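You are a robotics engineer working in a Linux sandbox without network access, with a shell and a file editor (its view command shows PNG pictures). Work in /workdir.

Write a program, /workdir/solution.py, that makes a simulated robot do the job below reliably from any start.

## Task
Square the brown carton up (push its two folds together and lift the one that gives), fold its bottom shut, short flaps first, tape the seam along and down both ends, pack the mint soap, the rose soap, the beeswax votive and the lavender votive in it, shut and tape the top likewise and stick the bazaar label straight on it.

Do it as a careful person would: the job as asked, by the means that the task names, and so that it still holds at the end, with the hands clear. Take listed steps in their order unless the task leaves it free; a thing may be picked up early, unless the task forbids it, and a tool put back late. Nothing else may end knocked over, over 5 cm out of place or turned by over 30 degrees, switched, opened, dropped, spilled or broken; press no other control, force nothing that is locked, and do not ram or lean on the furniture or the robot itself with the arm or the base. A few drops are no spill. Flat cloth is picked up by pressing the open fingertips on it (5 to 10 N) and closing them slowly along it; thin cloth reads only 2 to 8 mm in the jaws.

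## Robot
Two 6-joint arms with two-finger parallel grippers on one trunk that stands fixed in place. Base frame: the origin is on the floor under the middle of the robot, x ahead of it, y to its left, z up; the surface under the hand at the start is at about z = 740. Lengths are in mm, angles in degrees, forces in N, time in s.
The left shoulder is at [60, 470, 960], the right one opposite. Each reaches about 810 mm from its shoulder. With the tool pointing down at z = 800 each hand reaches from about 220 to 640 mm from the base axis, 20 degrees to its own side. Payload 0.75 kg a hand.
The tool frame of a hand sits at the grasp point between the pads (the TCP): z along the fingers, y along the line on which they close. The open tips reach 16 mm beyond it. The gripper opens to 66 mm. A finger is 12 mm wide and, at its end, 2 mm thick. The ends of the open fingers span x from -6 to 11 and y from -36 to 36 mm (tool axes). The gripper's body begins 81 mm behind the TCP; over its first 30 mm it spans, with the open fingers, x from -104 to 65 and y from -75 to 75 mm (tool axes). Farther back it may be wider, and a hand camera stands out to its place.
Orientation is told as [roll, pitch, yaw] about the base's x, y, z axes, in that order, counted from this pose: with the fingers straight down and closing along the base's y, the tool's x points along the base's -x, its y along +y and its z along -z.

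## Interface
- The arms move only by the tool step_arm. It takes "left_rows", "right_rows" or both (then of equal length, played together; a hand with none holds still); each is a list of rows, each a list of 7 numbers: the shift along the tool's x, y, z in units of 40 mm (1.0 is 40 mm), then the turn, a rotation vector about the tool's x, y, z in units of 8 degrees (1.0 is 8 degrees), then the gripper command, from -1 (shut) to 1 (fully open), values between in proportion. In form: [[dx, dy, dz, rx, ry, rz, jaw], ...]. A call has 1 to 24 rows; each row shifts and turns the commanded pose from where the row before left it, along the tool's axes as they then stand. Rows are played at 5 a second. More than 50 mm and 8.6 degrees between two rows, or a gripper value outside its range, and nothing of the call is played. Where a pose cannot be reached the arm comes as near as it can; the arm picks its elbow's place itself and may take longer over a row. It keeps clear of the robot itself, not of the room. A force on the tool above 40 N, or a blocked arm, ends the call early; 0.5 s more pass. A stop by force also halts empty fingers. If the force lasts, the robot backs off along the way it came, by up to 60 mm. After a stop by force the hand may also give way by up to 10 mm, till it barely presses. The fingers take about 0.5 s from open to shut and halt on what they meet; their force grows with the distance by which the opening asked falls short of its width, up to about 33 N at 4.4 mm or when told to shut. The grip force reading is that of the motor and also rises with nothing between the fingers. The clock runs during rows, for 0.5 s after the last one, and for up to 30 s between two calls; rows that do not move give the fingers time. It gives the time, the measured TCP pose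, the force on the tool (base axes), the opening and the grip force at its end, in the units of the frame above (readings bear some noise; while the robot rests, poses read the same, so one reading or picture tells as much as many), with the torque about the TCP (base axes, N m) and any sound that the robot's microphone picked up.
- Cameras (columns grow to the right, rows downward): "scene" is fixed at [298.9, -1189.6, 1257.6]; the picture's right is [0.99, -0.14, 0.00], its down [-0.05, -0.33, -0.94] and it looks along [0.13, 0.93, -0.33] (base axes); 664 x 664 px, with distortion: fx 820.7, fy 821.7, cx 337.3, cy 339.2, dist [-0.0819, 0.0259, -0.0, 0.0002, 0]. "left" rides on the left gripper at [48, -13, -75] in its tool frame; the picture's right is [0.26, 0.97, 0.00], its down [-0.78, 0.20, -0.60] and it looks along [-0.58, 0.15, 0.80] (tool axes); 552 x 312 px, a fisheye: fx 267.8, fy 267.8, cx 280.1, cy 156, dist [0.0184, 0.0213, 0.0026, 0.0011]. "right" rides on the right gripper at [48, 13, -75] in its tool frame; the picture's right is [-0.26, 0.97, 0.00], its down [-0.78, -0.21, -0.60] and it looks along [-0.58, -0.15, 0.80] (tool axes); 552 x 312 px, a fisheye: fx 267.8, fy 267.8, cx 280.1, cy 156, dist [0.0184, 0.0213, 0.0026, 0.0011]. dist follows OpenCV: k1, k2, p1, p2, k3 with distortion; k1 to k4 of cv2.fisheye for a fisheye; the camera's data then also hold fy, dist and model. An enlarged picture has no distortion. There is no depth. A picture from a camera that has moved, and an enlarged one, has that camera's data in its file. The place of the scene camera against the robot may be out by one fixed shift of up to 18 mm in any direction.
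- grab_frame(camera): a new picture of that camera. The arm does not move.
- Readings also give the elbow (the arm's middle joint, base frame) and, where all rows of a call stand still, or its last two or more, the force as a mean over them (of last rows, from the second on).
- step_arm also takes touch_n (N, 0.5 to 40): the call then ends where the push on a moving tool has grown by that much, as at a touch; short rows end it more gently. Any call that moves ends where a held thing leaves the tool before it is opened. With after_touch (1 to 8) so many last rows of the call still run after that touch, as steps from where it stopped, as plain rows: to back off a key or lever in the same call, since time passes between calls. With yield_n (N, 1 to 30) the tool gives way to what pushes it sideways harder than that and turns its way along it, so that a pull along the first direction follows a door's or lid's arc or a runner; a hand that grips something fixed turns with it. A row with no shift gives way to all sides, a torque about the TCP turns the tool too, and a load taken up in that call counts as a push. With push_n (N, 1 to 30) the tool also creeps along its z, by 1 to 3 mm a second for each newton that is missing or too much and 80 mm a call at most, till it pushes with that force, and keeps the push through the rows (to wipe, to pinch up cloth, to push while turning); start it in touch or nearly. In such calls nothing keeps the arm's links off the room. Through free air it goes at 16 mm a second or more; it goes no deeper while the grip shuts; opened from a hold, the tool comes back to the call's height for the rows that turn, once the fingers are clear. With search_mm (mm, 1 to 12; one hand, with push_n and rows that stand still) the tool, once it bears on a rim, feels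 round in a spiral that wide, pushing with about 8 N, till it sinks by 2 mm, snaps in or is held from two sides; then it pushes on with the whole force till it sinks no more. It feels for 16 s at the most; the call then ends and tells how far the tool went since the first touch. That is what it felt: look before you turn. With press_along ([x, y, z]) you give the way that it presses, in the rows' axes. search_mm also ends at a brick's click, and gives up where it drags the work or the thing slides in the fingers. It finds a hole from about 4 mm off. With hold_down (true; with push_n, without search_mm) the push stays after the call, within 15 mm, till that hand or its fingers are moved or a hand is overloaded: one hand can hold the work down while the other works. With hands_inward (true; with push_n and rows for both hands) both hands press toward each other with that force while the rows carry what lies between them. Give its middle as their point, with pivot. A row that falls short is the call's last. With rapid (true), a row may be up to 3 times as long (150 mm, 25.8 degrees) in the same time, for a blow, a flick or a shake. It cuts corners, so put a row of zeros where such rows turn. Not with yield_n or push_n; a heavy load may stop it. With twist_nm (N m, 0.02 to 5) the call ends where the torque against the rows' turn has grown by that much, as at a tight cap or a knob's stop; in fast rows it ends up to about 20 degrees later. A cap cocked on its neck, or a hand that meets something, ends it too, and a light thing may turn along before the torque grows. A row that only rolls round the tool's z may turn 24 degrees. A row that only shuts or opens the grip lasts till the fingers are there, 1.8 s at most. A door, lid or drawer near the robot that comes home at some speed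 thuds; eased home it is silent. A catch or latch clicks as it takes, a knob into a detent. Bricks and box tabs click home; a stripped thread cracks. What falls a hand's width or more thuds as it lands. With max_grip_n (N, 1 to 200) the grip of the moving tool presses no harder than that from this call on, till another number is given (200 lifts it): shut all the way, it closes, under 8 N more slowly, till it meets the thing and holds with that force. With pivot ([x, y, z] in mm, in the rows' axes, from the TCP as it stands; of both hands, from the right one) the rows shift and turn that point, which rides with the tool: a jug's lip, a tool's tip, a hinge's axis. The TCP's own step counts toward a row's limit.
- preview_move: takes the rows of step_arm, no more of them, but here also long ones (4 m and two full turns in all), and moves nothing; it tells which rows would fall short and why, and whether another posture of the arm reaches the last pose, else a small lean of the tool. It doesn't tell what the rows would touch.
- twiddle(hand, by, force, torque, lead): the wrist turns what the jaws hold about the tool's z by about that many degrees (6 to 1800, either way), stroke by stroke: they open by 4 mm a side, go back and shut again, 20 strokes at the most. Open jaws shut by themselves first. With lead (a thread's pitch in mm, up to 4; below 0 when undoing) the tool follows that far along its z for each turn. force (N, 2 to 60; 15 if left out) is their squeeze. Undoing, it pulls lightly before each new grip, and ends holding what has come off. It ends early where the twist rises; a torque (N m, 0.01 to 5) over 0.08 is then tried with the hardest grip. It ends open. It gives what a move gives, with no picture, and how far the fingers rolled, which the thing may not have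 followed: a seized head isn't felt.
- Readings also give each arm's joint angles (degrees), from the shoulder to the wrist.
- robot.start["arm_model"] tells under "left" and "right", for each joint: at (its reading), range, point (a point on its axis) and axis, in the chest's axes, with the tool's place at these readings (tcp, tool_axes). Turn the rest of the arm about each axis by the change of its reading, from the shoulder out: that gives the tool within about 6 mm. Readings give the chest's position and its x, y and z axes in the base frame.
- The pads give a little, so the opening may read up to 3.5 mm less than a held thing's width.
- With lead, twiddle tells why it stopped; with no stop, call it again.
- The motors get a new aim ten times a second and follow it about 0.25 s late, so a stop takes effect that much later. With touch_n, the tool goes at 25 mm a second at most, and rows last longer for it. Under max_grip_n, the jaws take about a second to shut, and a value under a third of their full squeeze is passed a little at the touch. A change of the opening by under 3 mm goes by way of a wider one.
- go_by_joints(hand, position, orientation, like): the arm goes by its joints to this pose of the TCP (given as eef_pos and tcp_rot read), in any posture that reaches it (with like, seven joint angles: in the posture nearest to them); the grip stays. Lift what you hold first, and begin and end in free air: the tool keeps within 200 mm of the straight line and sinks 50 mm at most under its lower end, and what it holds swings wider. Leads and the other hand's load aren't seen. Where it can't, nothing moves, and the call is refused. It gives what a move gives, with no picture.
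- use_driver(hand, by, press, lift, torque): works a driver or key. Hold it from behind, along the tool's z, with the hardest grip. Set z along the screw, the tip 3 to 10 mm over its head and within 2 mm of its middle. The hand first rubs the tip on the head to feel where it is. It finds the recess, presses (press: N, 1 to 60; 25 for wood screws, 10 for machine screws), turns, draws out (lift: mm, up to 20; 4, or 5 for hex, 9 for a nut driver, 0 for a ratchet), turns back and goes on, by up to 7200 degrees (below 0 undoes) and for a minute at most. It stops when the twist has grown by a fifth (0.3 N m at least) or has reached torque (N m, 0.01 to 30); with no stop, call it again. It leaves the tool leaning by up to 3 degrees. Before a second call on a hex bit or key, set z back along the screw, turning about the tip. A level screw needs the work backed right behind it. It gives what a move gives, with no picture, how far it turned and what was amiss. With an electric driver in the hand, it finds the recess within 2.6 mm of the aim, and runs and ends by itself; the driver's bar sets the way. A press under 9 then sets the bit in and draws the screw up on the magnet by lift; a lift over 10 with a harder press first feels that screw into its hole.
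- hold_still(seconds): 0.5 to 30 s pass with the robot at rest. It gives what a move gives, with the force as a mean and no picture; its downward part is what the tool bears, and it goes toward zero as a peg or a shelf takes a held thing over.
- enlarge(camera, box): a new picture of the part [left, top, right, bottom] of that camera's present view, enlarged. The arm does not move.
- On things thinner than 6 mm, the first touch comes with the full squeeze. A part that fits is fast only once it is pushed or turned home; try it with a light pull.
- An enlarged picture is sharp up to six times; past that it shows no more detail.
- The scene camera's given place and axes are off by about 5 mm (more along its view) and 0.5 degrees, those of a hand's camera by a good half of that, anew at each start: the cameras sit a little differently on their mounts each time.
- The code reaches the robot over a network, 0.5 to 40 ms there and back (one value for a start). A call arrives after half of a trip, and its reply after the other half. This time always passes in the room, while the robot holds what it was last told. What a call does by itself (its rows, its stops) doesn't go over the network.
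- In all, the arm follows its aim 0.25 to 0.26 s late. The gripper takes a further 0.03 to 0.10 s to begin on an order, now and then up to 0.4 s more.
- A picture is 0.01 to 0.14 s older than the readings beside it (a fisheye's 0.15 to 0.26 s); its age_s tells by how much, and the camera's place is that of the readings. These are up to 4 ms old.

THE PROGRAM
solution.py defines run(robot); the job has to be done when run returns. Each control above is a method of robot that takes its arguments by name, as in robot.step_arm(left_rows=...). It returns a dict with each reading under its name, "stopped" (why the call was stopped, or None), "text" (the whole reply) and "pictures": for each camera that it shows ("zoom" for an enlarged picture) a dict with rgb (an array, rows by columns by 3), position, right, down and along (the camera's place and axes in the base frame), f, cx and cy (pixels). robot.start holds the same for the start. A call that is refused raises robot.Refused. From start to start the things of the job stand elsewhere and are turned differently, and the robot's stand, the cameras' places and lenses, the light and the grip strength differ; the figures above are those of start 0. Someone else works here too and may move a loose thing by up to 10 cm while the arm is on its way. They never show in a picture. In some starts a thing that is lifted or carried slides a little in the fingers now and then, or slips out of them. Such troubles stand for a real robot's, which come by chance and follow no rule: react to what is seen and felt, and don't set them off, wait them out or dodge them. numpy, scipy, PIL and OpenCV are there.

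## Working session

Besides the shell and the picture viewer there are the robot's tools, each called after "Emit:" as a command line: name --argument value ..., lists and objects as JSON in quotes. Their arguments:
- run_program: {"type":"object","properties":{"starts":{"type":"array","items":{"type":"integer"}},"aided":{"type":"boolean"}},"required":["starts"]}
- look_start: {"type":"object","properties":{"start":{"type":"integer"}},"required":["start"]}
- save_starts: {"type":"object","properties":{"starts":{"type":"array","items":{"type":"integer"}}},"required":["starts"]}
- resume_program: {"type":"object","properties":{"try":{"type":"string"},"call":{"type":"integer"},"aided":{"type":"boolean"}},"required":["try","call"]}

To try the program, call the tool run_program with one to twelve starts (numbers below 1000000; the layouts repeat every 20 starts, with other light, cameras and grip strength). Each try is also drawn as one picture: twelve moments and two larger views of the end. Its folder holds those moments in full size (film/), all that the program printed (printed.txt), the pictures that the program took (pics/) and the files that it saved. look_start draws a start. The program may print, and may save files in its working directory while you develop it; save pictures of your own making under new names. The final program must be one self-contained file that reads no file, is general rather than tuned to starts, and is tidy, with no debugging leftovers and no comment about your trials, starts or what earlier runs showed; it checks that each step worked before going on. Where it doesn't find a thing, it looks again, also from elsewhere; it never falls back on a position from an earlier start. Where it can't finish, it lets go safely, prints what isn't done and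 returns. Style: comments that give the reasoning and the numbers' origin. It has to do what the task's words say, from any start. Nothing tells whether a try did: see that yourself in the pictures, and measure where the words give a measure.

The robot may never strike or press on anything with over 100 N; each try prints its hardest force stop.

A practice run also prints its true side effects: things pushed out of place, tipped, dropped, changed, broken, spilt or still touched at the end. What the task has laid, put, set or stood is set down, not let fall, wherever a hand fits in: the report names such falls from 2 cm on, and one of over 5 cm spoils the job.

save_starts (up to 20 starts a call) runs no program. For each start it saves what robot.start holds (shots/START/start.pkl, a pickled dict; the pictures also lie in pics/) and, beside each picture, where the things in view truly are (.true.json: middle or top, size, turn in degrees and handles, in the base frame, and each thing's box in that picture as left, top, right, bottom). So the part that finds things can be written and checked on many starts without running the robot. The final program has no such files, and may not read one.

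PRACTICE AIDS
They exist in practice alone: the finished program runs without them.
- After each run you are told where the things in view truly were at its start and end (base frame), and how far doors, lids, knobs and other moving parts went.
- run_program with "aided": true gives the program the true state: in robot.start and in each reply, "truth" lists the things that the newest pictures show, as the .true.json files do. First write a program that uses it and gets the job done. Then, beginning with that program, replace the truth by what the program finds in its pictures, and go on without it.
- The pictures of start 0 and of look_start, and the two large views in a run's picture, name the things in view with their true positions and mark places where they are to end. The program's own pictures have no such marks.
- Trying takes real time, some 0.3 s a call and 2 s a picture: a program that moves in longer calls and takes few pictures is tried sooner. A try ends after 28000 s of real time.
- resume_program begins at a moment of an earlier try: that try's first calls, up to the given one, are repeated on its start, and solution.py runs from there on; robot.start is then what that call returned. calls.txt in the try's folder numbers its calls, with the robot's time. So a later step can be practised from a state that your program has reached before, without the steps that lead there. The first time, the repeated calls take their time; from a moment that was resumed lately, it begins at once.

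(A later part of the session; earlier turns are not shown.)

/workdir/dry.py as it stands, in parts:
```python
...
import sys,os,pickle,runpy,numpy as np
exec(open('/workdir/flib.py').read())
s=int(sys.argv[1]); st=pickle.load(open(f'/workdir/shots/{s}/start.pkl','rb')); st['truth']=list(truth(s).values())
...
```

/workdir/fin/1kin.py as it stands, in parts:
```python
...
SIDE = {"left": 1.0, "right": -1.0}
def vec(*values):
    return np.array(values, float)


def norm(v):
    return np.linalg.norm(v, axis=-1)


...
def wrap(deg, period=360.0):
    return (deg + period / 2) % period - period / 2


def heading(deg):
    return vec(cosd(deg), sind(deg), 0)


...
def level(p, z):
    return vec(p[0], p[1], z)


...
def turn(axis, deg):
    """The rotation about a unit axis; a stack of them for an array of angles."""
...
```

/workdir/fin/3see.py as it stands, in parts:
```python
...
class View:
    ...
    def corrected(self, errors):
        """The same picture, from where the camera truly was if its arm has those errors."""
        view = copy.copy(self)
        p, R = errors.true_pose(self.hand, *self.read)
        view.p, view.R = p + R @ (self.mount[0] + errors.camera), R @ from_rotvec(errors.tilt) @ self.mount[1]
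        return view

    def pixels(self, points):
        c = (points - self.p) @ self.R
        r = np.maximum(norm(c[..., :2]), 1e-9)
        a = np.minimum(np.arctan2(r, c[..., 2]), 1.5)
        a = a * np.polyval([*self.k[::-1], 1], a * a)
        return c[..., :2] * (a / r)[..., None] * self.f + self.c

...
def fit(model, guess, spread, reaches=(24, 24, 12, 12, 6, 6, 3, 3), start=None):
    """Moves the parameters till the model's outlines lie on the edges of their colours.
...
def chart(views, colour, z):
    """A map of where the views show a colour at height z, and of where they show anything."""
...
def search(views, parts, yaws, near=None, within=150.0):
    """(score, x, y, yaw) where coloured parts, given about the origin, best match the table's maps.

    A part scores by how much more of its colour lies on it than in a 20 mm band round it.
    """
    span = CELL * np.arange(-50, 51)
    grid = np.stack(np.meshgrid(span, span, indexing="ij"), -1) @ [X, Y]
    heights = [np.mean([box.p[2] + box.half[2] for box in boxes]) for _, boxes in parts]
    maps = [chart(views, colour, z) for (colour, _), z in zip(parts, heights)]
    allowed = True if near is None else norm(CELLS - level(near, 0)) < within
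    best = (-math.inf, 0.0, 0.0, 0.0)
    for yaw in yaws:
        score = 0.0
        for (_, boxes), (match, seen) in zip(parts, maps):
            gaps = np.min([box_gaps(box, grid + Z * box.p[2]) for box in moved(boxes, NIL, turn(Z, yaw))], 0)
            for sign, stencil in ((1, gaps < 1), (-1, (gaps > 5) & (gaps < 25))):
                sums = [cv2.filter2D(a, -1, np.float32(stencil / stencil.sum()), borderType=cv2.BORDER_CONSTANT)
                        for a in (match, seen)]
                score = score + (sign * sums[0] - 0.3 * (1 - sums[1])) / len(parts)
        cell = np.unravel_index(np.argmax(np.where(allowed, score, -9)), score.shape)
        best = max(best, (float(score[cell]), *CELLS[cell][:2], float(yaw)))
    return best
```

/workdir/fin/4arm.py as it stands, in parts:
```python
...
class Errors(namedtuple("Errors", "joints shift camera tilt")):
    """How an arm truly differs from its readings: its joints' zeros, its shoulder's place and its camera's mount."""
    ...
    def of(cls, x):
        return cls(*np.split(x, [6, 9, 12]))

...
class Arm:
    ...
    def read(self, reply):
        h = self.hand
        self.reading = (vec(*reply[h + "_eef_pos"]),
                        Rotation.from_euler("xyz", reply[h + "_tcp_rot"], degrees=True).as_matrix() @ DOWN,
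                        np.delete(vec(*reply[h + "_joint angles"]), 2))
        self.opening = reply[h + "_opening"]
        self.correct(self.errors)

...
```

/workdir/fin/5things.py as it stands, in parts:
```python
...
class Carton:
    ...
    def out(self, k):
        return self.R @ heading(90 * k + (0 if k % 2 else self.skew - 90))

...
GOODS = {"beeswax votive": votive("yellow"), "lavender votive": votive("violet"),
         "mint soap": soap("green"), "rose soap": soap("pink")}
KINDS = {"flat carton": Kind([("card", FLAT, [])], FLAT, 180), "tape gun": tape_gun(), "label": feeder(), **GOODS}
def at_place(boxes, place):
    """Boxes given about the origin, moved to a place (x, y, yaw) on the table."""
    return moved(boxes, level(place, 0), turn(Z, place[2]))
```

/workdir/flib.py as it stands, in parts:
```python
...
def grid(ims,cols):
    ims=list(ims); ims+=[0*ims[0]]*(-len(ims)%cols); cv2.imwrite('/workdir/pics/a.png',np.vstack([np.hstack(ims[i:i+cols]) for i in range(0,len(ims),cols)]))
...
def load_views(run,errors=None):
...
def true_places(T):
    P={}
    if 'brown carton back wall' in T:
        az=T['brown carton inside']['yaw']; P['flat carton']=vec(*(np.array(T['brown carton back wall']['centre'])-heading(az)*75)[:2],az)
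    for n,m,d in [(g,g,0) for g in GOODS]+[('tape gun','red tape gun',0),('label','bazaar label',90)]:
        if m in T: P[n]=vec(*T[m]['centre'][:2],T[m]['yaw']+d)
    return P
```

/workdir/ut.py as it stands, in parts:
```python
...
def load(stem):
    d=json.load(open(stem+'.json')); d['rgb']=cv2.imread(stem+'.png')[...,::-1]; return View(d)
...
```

View /workdir/pics/a.png

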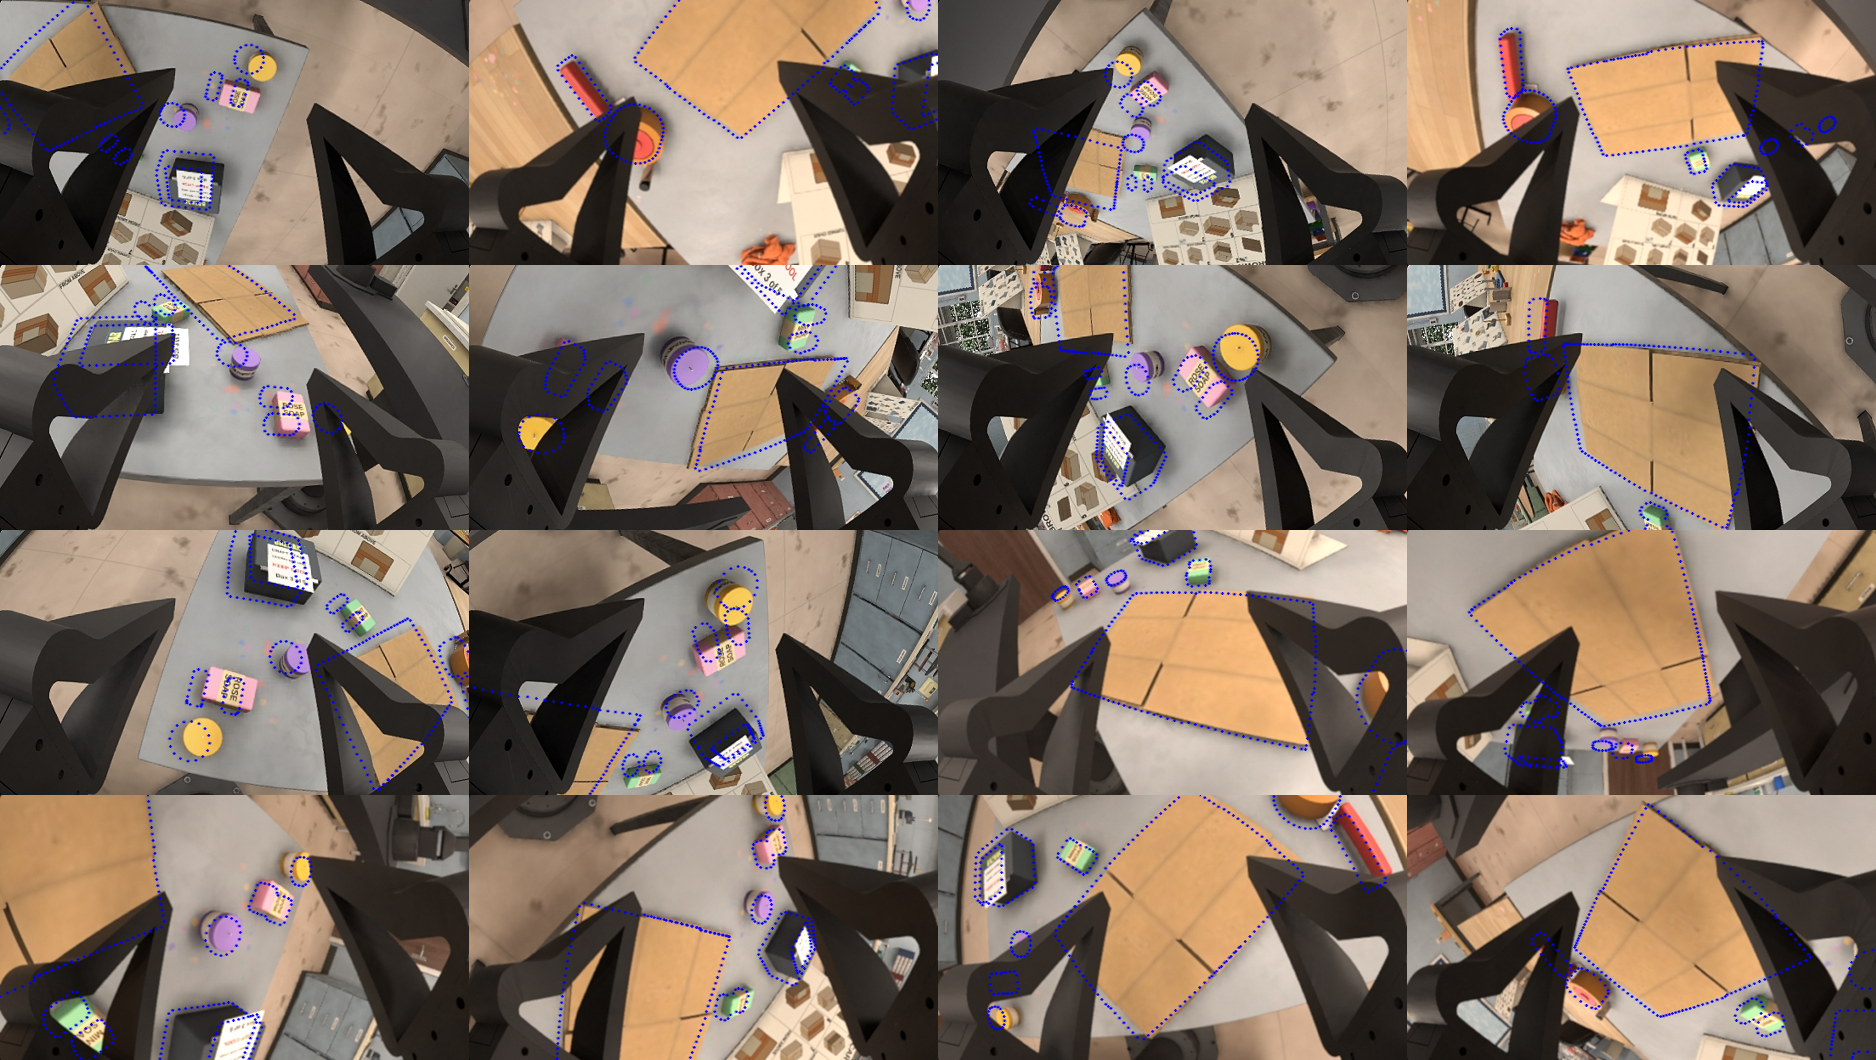

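```bash
cd /workdir; python3 - <<'E'
s=open('fin/3see.py').read()
s=s.replace("for _, boxes in parts]\n    maps = [chart(views, colour, z) for (colour, _), z in zip(parts, heights)]","for _, boxes, _ in parts]\n    maps = [chart(views, colour, z) for (colour, _, _), z in zip(parts, heights)]")
s=s.replace("for (_, boxes), (match, seen) in zip(parts, maps):","for (_, boxes, _), (match, seen) in zip(parts, maps):")
open('fin/3see.py','w').write(s)
s=open('fin/5things.py').read()
s+='''

def seen_parts(views, places, names):
    """The named things' coloured parts in each view, with whatever may hide them, as fit takes them."""
    solids = {name: at_place(KINDS[name].solid, place) for name, place in places.items() if name != "flat carton"}
    parts = [(colour, at_place(boxes, places[name]), at_place(screens, places[name])
              + [box for other in solids if other != name for box in solids[other]])
             for name in names for colour, boxes, screens in KINDS[name].parts]
    return [(view, *part) for view in views for part in parts]


def seek(views, name, near=None):
    """(score, place) of a thing by the maps of the table; yaws are told as they lie ahead of the robot."""
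    kind = KINDS[name]
    first = -180 if name == "flat carton" else -90      # the carton's x points to the robot's right
    score, *place = search(views, kind.parts, range(first, first + max(kind.period, 1), 10), near)
    return score, vec(*place)


# How far an arm's joints, shoulder, camera and camera tilt may well be off.
ERROR_SPREAD = [1.5, 0.7, 0.7, 3, 2, 3] + [4] * 3 + [2.5] * 3 + [0.4] * 3


def calibrate(views, places, errors, reaches):
    """Both arms' errors and the things' places, such that all views agree."""
    def unpack(x):
        return (dict(zip(places, x[30:].reshape(-1, 3))),
                dict(zip(SIDE, map(Errors.of, x[:30].reshape(2, -1)))))

    def model(x):
        places, errors = unpack(x)
        return seen_parts([view.corrected(errors[view.hand]) for view in views], places, places)

    found = fit(model, np.r_[np.zeros(30), *places.values()], ERROR_SPREAD * 2 + [25, 25, 12] * len(places), reaches,
                np.r_[*errors["left"], *errors["right"], *places.values()])
    return *unpack(found.x), found.share
'''
open('fin/5things.py','w').write(s)
E
cat > /tmp/t1.py <<'E'
exec(open('/workdir/flib.py').read())
for s in sys.argv[1:]:
    V=load_views('066_start'+s); P=true_places(V[-1].info['truth']); t0=time.time()
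    def rep(places): return ' '.join('%s %s'%(n[:4],np.r_[(p-P[n])[:2],wrap(p[2]-P[n][2],KINDS[n].period or 1e-3)].round().astype(int)) for n,p in places.items())
    found={n:seek(V,n) for n in KINDS}; print(s,np.array([f[0] for f in found.values()]).round(2).tolist(),rep({n:f[1] for n,f in found.items()}),round(time.time()-t0))
    E={h:Errors.of(np.zeros(15)) for h in SIDE}
    pl,E,sh=calibrate(V,{n:found[n][1] for n in ['flat carton',*GOODS]},E,(36,24,16,10)); W=[v.corrected(E[v.hand]) for v in V]
    found={n:seek(W,n) for n in KINDS}; print('  ',round(sh,2),np.array([f[0] for f in found.values()]).round(2).tolist(),rep({n:f[1] for n,f in found.items()}),round(time.time()-t0))
    pl,E,sh=calibrate(V,{n:found[n][1] for n in KINDS},E,(10,6,4,3)); print('  ',round(sh,2),rep(pl),round(time.time()-t0))
    for h in SIDE: print('    ',np.concatenate(E[h]))
    pickle.dump((pl,{h:np.concatenate(E[h]) for h in E}),open(f'/tmp/cal{s}.pkl','wb'))
E
export OMP_NUM_THREADS=1; (python3 /tmp/t1.py 0 1 2 > /tmp/o1 2>&1 &  python3 /tmp/t1.py 3 4 5 > /tmp/o2 2>&1; wait); cat /tmp/o1 /tmp/o2
```

```text
0 [0.64, 0.43, 0.24, 0.69, 0.49, 0.44, 0.36] flat [-18 -36  -3] tape [ 4 -7 -2] labe [ 14   3 165] bees [10  5  0] lave [-2 11  0] mint [8 3 0] rose [11 13  2] 12
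   0.94 [0.68, 0.52, 0.34, 0.9, 0.96, 0.8, 0.61] flat [-18 -26  -3] tape [ 9 -2 -2] labe [-1  3  5] bees [0 0 0] lave [3 6 0] mint [3 3 0] rose [1 3 2] 25
   0.85 flat [4 1 0] tape [8 1 0] labe [2 3 1] bees [1 2 0] lave [3 3 0] mint [2 1 1] rose [3 2 1] 32
     [-1.4  0.2 -0.1  3.5  0.1  1.   0.5  1.6  2.1 -4.8  2.2  3.3 -0.2 -0.1 -0. ]
     [-0.3 -0.1 -0.5  1.6 -0.1 -1.5 -1.2 -2.3 -3.4 -2.7  3.1 -0.1  0.4 -0.1 -0.1]
1 [0.66, 0.37, 0.18, 0.32, 0.39, 0.38, 0.23] flat [-12 -18  -3] tape [-3 -7  6] labe [-146 -717    6] bees [ 4 25  0] lave [ 13 -16   0] mint [  6 -11  -8] rose [-250 -440   72] 12
   0.85 [0.63, 0.45, 0.34, 0.7, 0.96, 0.76, 0.31] flat [-12 -18  -3] tape [-3 -7 -4] labe [-6 -2 -4] bees [-1  0  0] lave [-2 -1  0] mint [-4 -1  2] rose [-35  20 -78] 27
   0.75 flat [-4 -3  0] tape [-4 -4  1] labe [-2 -3  0] bees [-3 -2  0] lave [-1 -3  0] mint [-2 -2 -1] rose [-40  21 -74] 33
     [-1.2  0.1  0.3  5.1 -0.5  3.   0.3  4.   5.3 -5.5  0.   3.6  0.3 -0.2 -0. ]
     [-0.7 -0.1  0.1  1.6  1.3  0.8 -0.5 -4.3 -0.  -4.3  0.8  6.7 -0.  -0.4 -0. ]
2 [0.66, 0.45, 0.2, 0.45, 0.19, 0.26, 0.31] flat [-23 -29   9] tape [5 0 6] labe [-12 -21 -94] bees [ 8 -8  0] lave [-15  40   0] mint [-30  13  -9] rose [ 21   2 -23] 12
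   0.91 [0.67, 0.49, 0.36, 0.72, 0.93, 0.77, 0.7] flat [-28 -19   9] tape [-5 15  6] labe [-12   4  -4] bees [-7  7  0] lave [-10   5   0] mint [-10   3   1] rose [-9  2 -3] 25
   0.84 flat [-5  4  1] tape [0 8 1] labe [-9  7  1] bees [-8  6  0] lave [-7  7  0] mint [-7  3  1] rose [-9  4  1] 32
     [ 0.4  0.4  0.3 -2.9  2.4  4.  -0.2 -2.3  2.1 -1.6  0.5  0.1  0.1 -0.  -0.1]
     [ 0.2 -0.1 -0.2  0.8  1.   2.1 -0.8  1.8 -1.6 -5.  -1.5  1.6 -0.1 -0.   0.1]
3 [0.7, 0.5, 0.16, 0.44, 0.52, 0.34, 0.38] flat [ -5 -18  -4] tape [ 1  8 -1] labe [-189 -574    3] bees [ 5 -7  0] lave [-5  2  0] mint [-9  5  4] rose [  3 -15  -8] 12
   0.94 [0.73, 0.5, 0.32, 0.8, 0.91, 0.68, 0.71] flat [-10 -23  -4] tape [-4 -2 -1] labe [ 1 -4  3] bees [ 5 -2  0] lave [ 0 -3  0] mint [-4 -5  4] rose [-2 -5 -8] 25
   0.84 flat [-1 -7  0] tape [ 0 -7 -2] labe [ 2 -6  0] bees [ 2 -4  0] lave [ 2 -6  0] mint [ 1 -7  0] rose [ 3 -5 -1] 31
     [ 0.1  0.3 -0.5  1.9 -2.1 -0.4 -0.4  0.8  0.9  0.  -1.7 -1.6  0.2  0.   0.1]
     [-0.7  0.2  0.   0.4  0.4  1.6 -0.2 -0.8  0.2 -2.2 -0.2 -1.   0.3 -0.5  0. ]
4 [0.6, 0.28, 0.22, 0.72, 0.64, 0.53, 0.52] flat [ -9 -15   1] tape [ 8  5 -1] labe [-31   4  44] bees [-7 -1  0] lave [ 2 15  0] mint [-5  5 -1] rose [ 2  1 -7] 12
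   0.89 [0.61, 0.48, 0.37, 0.9, 0.94, 0.76, 0.75] flat [ -9 -25   1] tape [ 3  0 -1] labe [-1 -1 -6] bees [ 3 -1  0] lave [2 0 0] mint [ 0  0 -1] rose [ 2 -4 -7] 25
   0.8 flat [ 3 -3 -1] tape [ 4 -3  0] labe [ 3 -4  0] bees [ 6 -2  0] lave [ 3 -3  0] mint [ 4 -1 -1] rose [ 4 -3  0] 32
     [ 1.4  0.3 -0.7 -3.1 -1.  -0.3 -0.6 -1.3 -2.  -1.4  0.2  0.4  0.1  0.   0. ]
     [ 0.4  0.9 -0.8 -2.2 -0.1  3.4 -0.2  1.   2.9 -0.4  2.3  1.3  0.   0.   0. ]
5 [0.74, 0.42, 0.32, 0.66, 0.71, 0.69, 0.7] flat [-12 -16   1] tape [ 0  0 -1] labe [-9  3  9] bees [-2 -2  0] lave [-7  8  0] mint [ 0 -4 -1] rose [-6  0 -1] 12
   0.94 [0.75, 0.54, 0.35, 0.78, 0.93, 0.82, 0.82] flat [-12 -16   1] tape [ 0  0 -1] labe [-9 -2  9] bees [-2 -2  0] lave [-7  3  0] mint [-5  1 -1] rose [-1  0 -1] 25
   0.84 flat [-2 -2 -1] tape [-2  0  1] labe [-3 -1  0] bees [-3  0  0] lave [-3  0  0] mint [-2 -1  0] rose [-3 -1  0] 31
     [ 0.2  0.1 -0.2  0.3 -0.1 -1.4 -0.4  2.3  1.4  3.6  3.  -0.6  0.   0.3 -0.1]
     [-0.3 -0.  -0.   0.8  0.8 -2.6 -0.1 -2.6 -0.8  2.2  1.2 -3.9 -0.3 -0.1 -0.1]
```

```bash
cd /workdir; sed -i 's/heights = \[np.mean(\[box.p\[2\] + box.half\[2\] for box in boxes\])/heights = [np.mean([box.p[2] + np.abs(box.R[2]) @ box.half for box in boxes])/' fin/3see.py; cat >> flib.py <<'E'
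def cal(s):
    pl,E=pickle.load(open(f'/tmp/cal{s}.pkl','rb')); return pl,{h:Errors.of(E[h]) for h in E}
E
python3 - <<'E'
exec(open('flib.py').read())
ims=[]
for s in (1,3):
    pl,E=cal(s); V=load_views(f'066_start{s}',E)
    for c,z in (('pink',765),('green',765),('white',815),('black',814),('red',786),('tape',793)):
        m,seen=chart(V,c,z); im=cv2.resize(np.uint8(255*np.dstack([m,m,np.maximum(m,.3*(1-seen))]))[::-1,::-1],None,fx=2.3,fy=2.3,interpolation=0); cv2.putText(im,c,(3,15),0,.5,(0,255,255)); ims.append(im)
grid(ims,3)
E
```

```text
(no output)
```

View /workdir/pics/a.png

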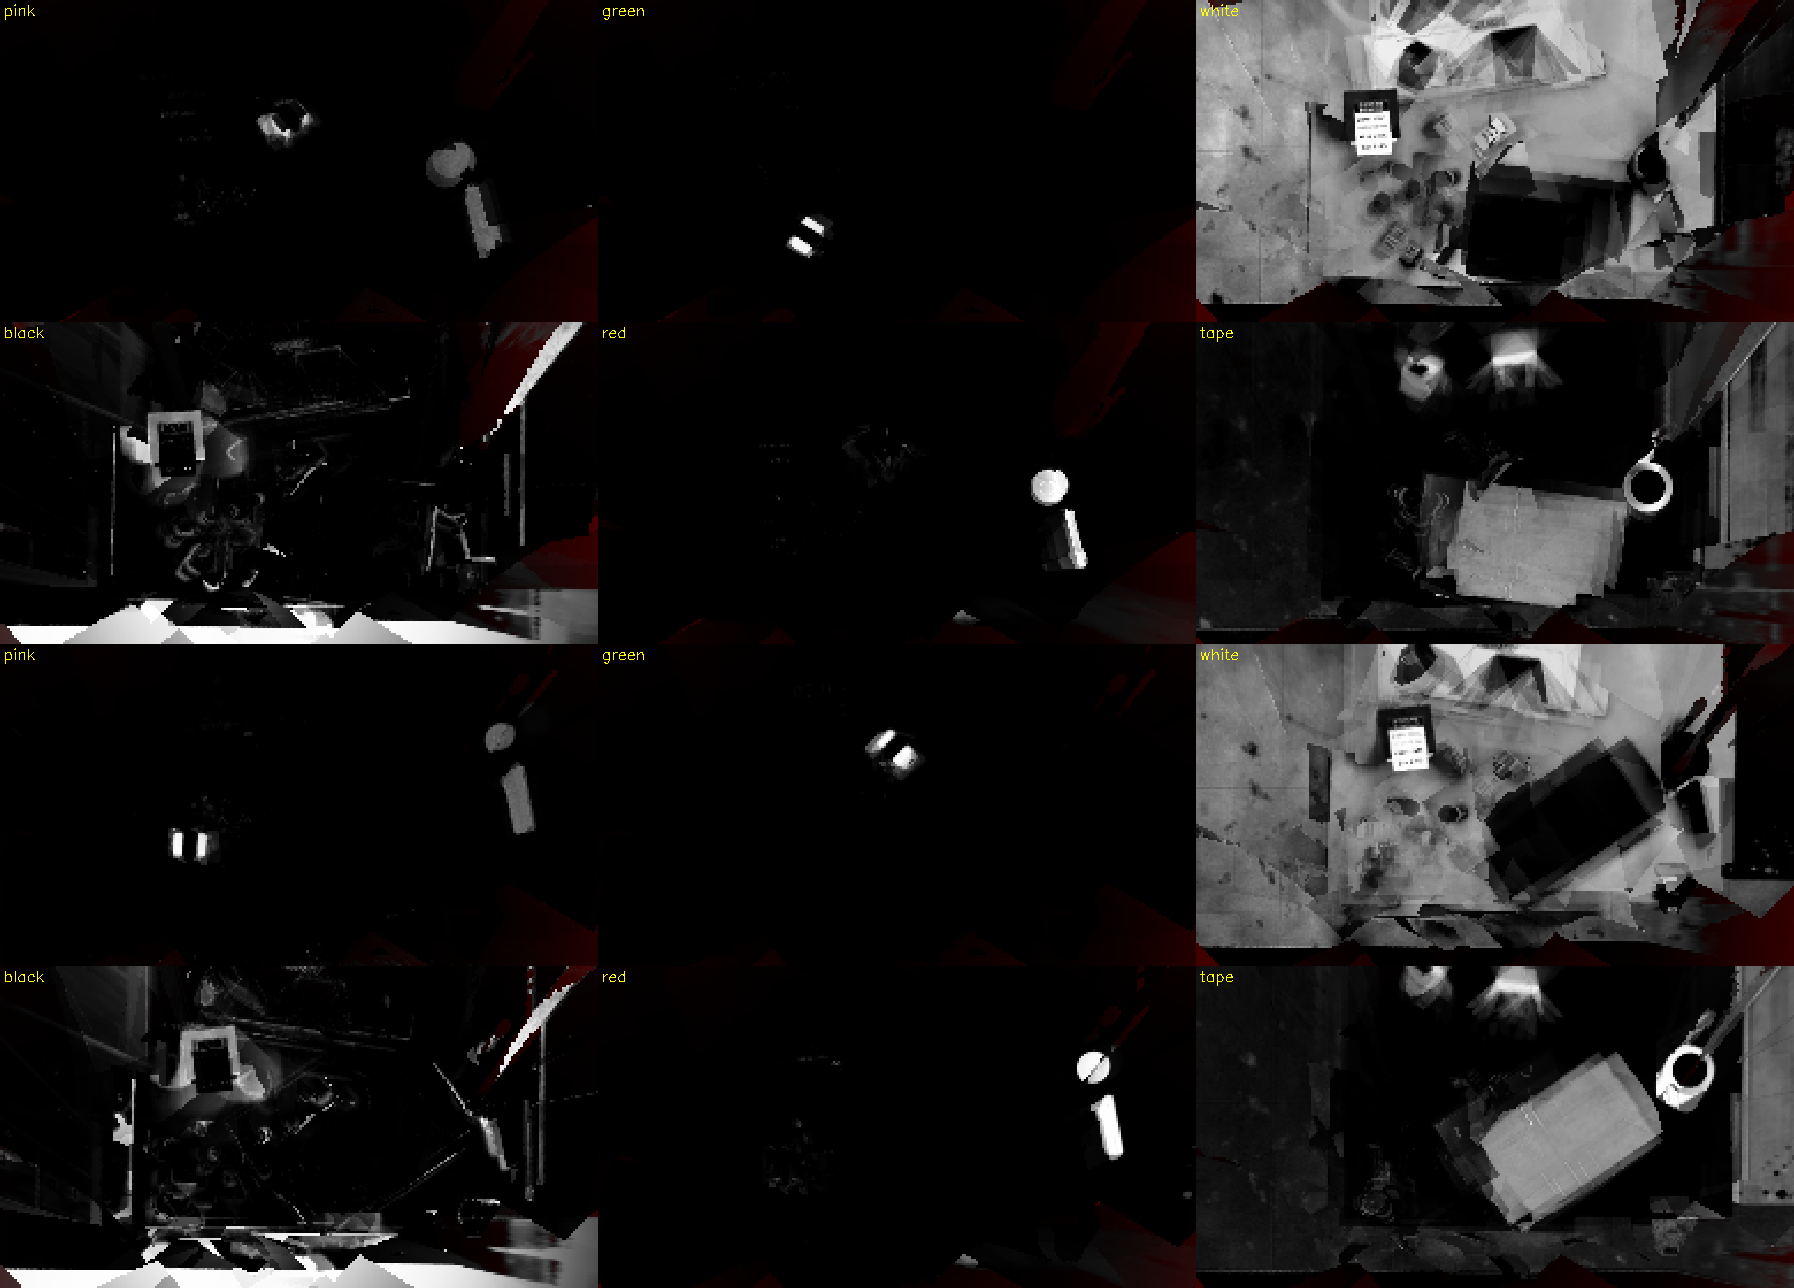

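```bash
cd /workdir; python3 - <<'E'
exec(open('flib.py').read())
ims=[]
pl,E=cal(1); V=load_views(f'066_start1',E); P=true_places(V[-1].info['truth'])
for v in V:
    p=level(P['rose soap'],760); c=v.pixels(p)
    if 0<c[0]<552 and 0<c[1]<312 and not v.blind[int(c[1]),int(c[0])]:
        im=cv2.getRectSubPix(v.rgb[...,::-1].copy(),(120,120),tuple(c)); ims.append(cv2.resize(im,None,fx=2,fy=2))
        q=v.pixels(level(P['rose soap'],766)+heading(P['rose soap'][2]+90)*vec(-25,25)[:,None]).astype(int).clip(0,[551,311])
        print(v.hand,round(norm(v.p-p)),[(v.rgb[y,x],np.round([a[y,x] for a in v.hsv],2).tolist()) for x,y in q])
grid(ims,6)
E
```

```text
right 403 [(array([254, 255, 255], dtype=uint8), [227.22999572753906, 0.05999999865889549, 1.2200000286102295]), (array([255, 255, 255], dtype=uint8), [230.4600067138672, 0.05000000074505806, 1.2200000286102295])]
left 665 [(array([255, 229, 231], dtype=uint8), [317.05999755859375, 0.07999999821186066, 1.3799999952316284]), (array([255, 226, 231], dtype=uint8), [314.80999755859375, 0.09000000357627869, 1.3799999952316284])]
right 606 [(array([253, 244, 255], dtype=uint8), [263.1000061035156, 0.09000000357627869, 1.2400000095367432]), (array([255, 248, 255], dtype=uint8), [261.6700134277344, 0.07000000029802322, 1.2400000095367432])]
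left 477 [(array([255, 225, 230], dtype=uint8), [316.44000244140625, 0.10000000149011612, 1.3300000429153442]), (array([254, 227, 234], dtype=uint8), [304.32000732421875, 0.09000000357627869, 1.3200000524520874])]
left 356 [(array([238, 203, 208], dtype=uint8), [326.8299865722656, 0.12999999523162842, 1.4199999570846558]), (array([239, 204, 210], dtype=uint8), [324.6300048828125, 0.12999999523162842, 1.4199999570846558])]
left 463 [(array([255, 221, 227], dtype=uint8), [320.010009765625, 0.10999999940395355, 1.3600000143051147]), (array([255, 222, 228], dtype=uint8), [318.42999267578125, 0.10999999940395355, 1.3600000143051147])]
left 457 [(array([254, 219, 223], dtype=uint8), [325.5799865722656, 0.11999999731779099, 1.5700000524520874]), (array([255, 220, 226], dtype=uint8), [321.239990234375, 0.11999999731779099, 1.5700000524520874])]
right 511 [(array([255, 248, 255], dtype=uint8), [261.8699951171875, 0.07000000029802322, 1.3600000143051147]), (array([255, 247, 254], dtype=uint8), [265.04998779296875, 0.07000000029802322, 1.350000023841858])]
right 265 [(array([255, 251, 255], dtype=uint8), [259.67999267578125, 0.05999999865889549, 1.350000023841858]), (array([42, 36, 30], dtype=uint8), [25.43000030517578, 0.25999999046325684, 0.20999999344348907])]
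right 450 [(array([254, 255, 255], dtype=uint8), [275.0199890136719, 0.03999999910593033, 1.3600000143051147]), (array([255, 255, 255], dtype=uint8), [280.7099914550781, 0.03999999910593033, 1.3600000143051147])]
right 442 [(array([255, 234, 244], dtype=uint8), [299.6000061035156, 0.09000000357627869, 1.2400000095367432]), (array([255, 238, 247], dtype=uint8), [290.80999755859375, 0.07999999821186066, 1.25])]
right 367 [(array([255, 254, 255], dtype=uint8), [250.8300018310547, 0.05000000074505806, 1.2400000095367432]), (array([85, 77, 71], dtype=uint8), [15.390000343322754, 0.12999999523162842, 0.4000000059604645])]
```

View /workdir/pics/a.png

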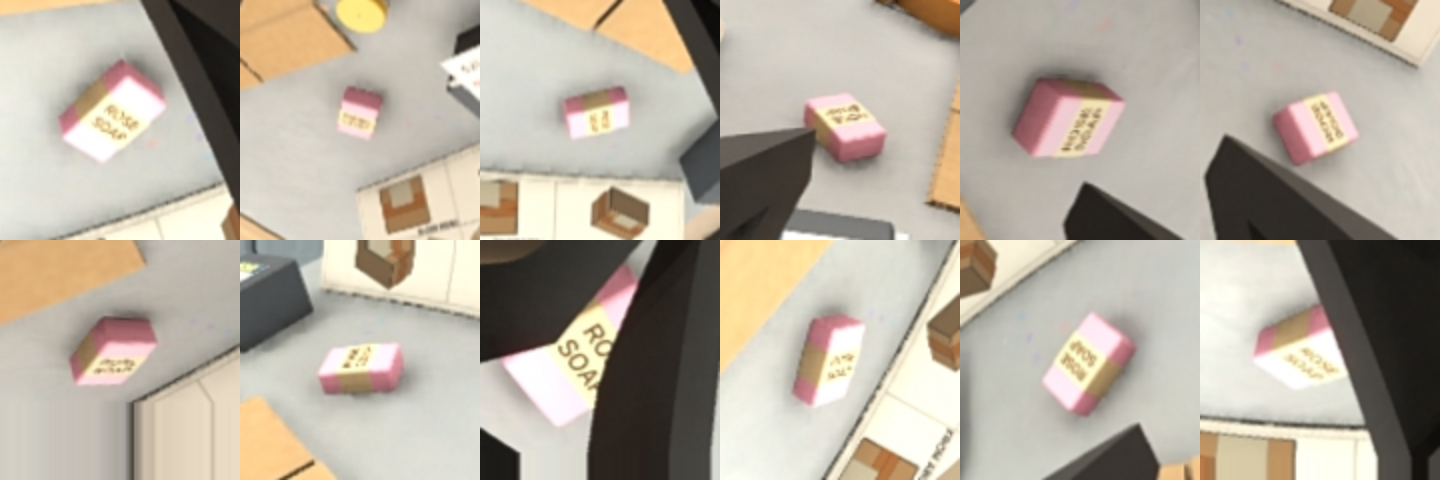

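```bash
cd /workdir; (python3 /tmp/t1.py 6 7 > /tmp/o1 2>&1 &  python3 /tmp/t1.py 8 9 > /tmp/o2 2>&1; wait); grep -v '^     ' /tmp/o1 /tmp/o2 -h | cut -c1-200; python3 - <<'E'
exec(open('flib.py').read())
np.set_printoptions(precision=2)
for s in range(10):
    pl,E=cal(s); V=load_views(f'066_start{s}',E); out=[]
    for n,offs,z in (('flat carton',[(-100,0),(100,0),(0,60),(60,-90)],751),('beeswax votive',[(12,0),(-12,0),(0,12)],776),('lavender votive',[(12,0),(-12,0),(0,12)],776),('mint soap',[(0,25),(0,-25)],766),('rose soap',[(0,25),(0,-25)],766),('tape gun',[(-90,-17),(-60,-17)],786)):
        S=[]
        for v in V:
            for o in offs:
                p=level(pl[n],z)+turn(Z,pl[n][2])@vec(*o,0); x,y=v.pixels(p).round().astype(int)
                if 0<x<551 and 0<y<311 and not v.blind[y,x] and norm(v.p-p)<500: S.append([a[y,x] for a in v.hsv]+[v.rgb[y,x].max()>251])
        S=np.array(S); S[:,0]=np.where(S[:,0]>345,S[:,0]-360,S[:,0]) if n=='tape gun' else S[:,0]
        out.append('%s h%d-%d s%.2f-%.2f v%.1f c%.1f'%(n[:4],*np.percentile(S[:,0],[15,85]),*np.percentile(S[:,1],[15,85]),np.median(S[:,2]),S[:,3].mean()))
    g=[np.median(v.rgb.max(2)[v.colour('table')>.9]) for v in V]
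    print(s,'grey %d-%d'%(min(g),max(g)),' | '.join(out))
E
```

```text
6 [0.72, 0.31, 0.23, 0.52, 0.68, 0.38, 0.67] flat [ 5 -5  0] tape [  6 -29 -10] labe [-10   5   0] bees [-4  1  0] lave [-3  3  0] mint [  4 -12   8] rose [4 3 3] 13
   0.94 [0.96, 0.42, 0.36, 0.56, 0.94, 0.72, 0.84] flat [0 0 0] tape [ 1 11  0] labe [0 0 0] bees [1 1 0] lave [2 3 0] mint [-1  3  8] rose [-1  3  3] 29
   0.86 flat [1 1 0] tape [ 3  3 -1] labe [-1  2  0] bees [0 1 0] lave [1 2 0] mint [0 1 0] rose [0 1 0] 36
7 [0.56, 0.31, 0.23, 0.54, 0.48, 0.25, 0.62] flat [ -3 -22  -2] tape [14 -6  8] labe [-20  21 101] bees [ 1 24  0] lave [4 2 0] mint [-7 -5 28] rose [-20   1   2] 14
   0.91 [0.89, 0.57, 0.35, 0.76, 0.94, 0.79, 0.81] flat [-3 -2 -2] tape [ -6 -11  -2] labe [ 0 -4  1] bees [ 1 -6  0] lave [-1 -3  0] mint [-2 -5 -2] rose [ 0 -4 -8] 30
   0.83 flat [-5 -5 -1] tape [-5 -8  0] labe [-1 -6 -1] bees [ 1 -4  0] lave [-2 -4  0] mint [-1 -4 -1] rose [ 1 -7 -1] 38
8 [0.71, 0.39, 0.33, 0.55, 0.81, 0.63, 0.62] flat [ 4 13  5] tape [  7 -11  -4] labe [ 16  -2 166] bees [7 7 0] lave [2 3 0] mint [8 1 9] rose [-7  9 -1] 13
   0.95 [0.88, 0.43, 0.36, 0.68, 0.96, 0.8, 0.84] flat [4 3 5] tape [7 4 6] labe [ 1  8 -4] bees [-3  2  0] lave [-3  3  0] mint [-2  1 -1] rose [-2  4 -1] 29
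   0.87 flat [2 2 1] tape [8 4 1] labe [-2  5  1] bees [-2  2  0] lave [-1  2  0] mint [-2  2  0] rose [-2  3  0] 37
9 [0.63, 0.41, 0.18, 0.49, 0.56, 0.45, 0.49] flat [ 6 -3  7] tape [-17 -10  15] labe [-136 -643   -5] bees [-5  5  0] lave [  5 -12   0] mint [-2 10  5] rose [-2  1  7] 14
   0.89 [0.79, 0.49, 0.26, 0.6, 0.9, 0.69, 0.77] flat [ 6  2 -3] tape [ 3 10 -5] labe [-1  7 -5] bees [0 5 0] lave [0 3 0] mint [3 5 5] rose [-2  6  7] 29
   0.78 flat [5 4 0] tape [ 8  5 -1] labe [1 6 0] bees [0 3 0] lave [2 4 0] mint [1 4 0] rose [1 4 0] 37
0 grey 164-222 flat h30-32 s0.41-0.44 v1.2 c0.0 | bees h41-50 s0.51-0.61 v1.4 c0.5 | lave h271-273 s0.31-0.35 v1.4 c0.1 | mint h128-130 s0.26-0.28 v1.3 c0.1 | rose h323-338 s0.14-0.20 v1.4 c0.5 | tape h3-3 s0.53-0.61 v1.3 c0.0
1 grey 168-243 flat h30-33 s0.41-0.44 v1.2 c0.3 | bees h47-55 s0.42-0.56 v1.4 c0.6 | lave h271-277 s0.32-0.34 v1.3 c0.3 | mint h127-132 s0.13-0.27 v1.3 c0.4 | rose h17-348 s0.02-0.38 v1.0 c0.0 | tape h3-4 s0.47-0.67 v1.2 c0.8
2 grey 156-213 flat h31-33 s0.42-0.45 v1.1 c0.0 | bees h40-51 s0.50-0.65 v1.4 c0.7 | lave h270-273 s0.33-0.36 v1.4 c0.0 | mint h126-129 s0.27-0.28 v1.4 c0.1 | rose h331-345 s0.19-0.27 v1.5 c0.7 | tape h3-3 s0.57-0.60 v1.4 c0.3
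3 grey 155-209 flat h30-32 s0.43-0.45 v1.2 c0.0 | bees h40-46 s0.59-0.66 v1.5 c0.3 | lave h270-272 s0.33-0.35 v1.4 c0.0 | mint h124-128 s0.25-0.27 v1.4 c0.1 | rose h332-340 s0.17-0.25 v1.5 c0.7 | tape h3-4 s0.56-0.60 v1.2 c0.7
4 grey 163-210 flat h31-33 s0.42-0.45 v1.1 c0.0 | bees h40-46 s0.57-0.68 v1.5 c0.4 | lave h270-274 s0.31-0.36 v1.4 c0.0 | mint h126-129 s0.25-0.28 v1.4 c0.1 | rose h333-341 s0.19-0.24 v1.5 c0.8 | tape h3-25 s0.37-0.58 v1.2 c0.7
5 grey 132-195 flat h31-33 s0.43-0.46 v1.1 c0.0 | bees h41-43 s0.61-0.70 v1.6 c0.3 | lave h270-272 s0.33-0.37 v1.4 c0.0 | mint h126-129 s0.28-0.29 v1.4 c0.0 | rose h340-344 s0.26-0.31 v1.6 c0.1 | tape h3-4 s0.52-0.60 v1.4 c0.0
6 grey 118-167 flat h31-33 s0.43-0.46 v1.1 c0.0 | bees h38-40 s0.66-0.75 v1.6 c0.0 | lave h271-272 s0.33-0.38 v1.3 c0.0 | mint h127-130 s0.27-0.30 v1.4 c0.0 | rose h343-346 s0.31-0.33 v1.6 c0.0 | tape h2-3 s0.57-0.59 v1.3 c0.0
7 grey 137-178 flat h31-33 s0.42-0.45 v1.1 c0.0 | bees h39-42 s0.63-0.69 v1.6 c0.0 | lave h269-272 s0.34-0.37 v1.4 c0.0 | mint h128-130 s0.28-0.29 v1.4 c0.0 | rose h308-344 s0.22-0.30 v1.6 c0.3 | tape h2-3 s0.57-0.62 v1.3 c0.0
8 grey 142-183 flat h31-33 s0.43-0.45 v1.2 c0.0 | bees h39-42 s0.66-0.72 v1.6 c0.3 | lave h270-272 s0.34-0.37 v1.4 c0.0 | mint h128-129 s0.28-0.30 v1.3 c0.0 | rose h341-344 s0.27-0.31 v1.6 c0.4 | tape h3-3 s0.53-0.63 v1.3 c0.0
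9 grey 109-177 flat h31-33 s0.44-0.46 v1.1 c0.0 | bees h37-42 s0.60-0.70 v1.5 c0.3 | lave h271-282 s0.32-0.36 v1.3 c0.0 | mint h105-128 s0.27-0.29 v1.4 c0.0 | rose h339-353 s0.23-0.31 v1.6 c0.4 | tape h4-4 s0.57-0.57 v1.3 c0.0
```

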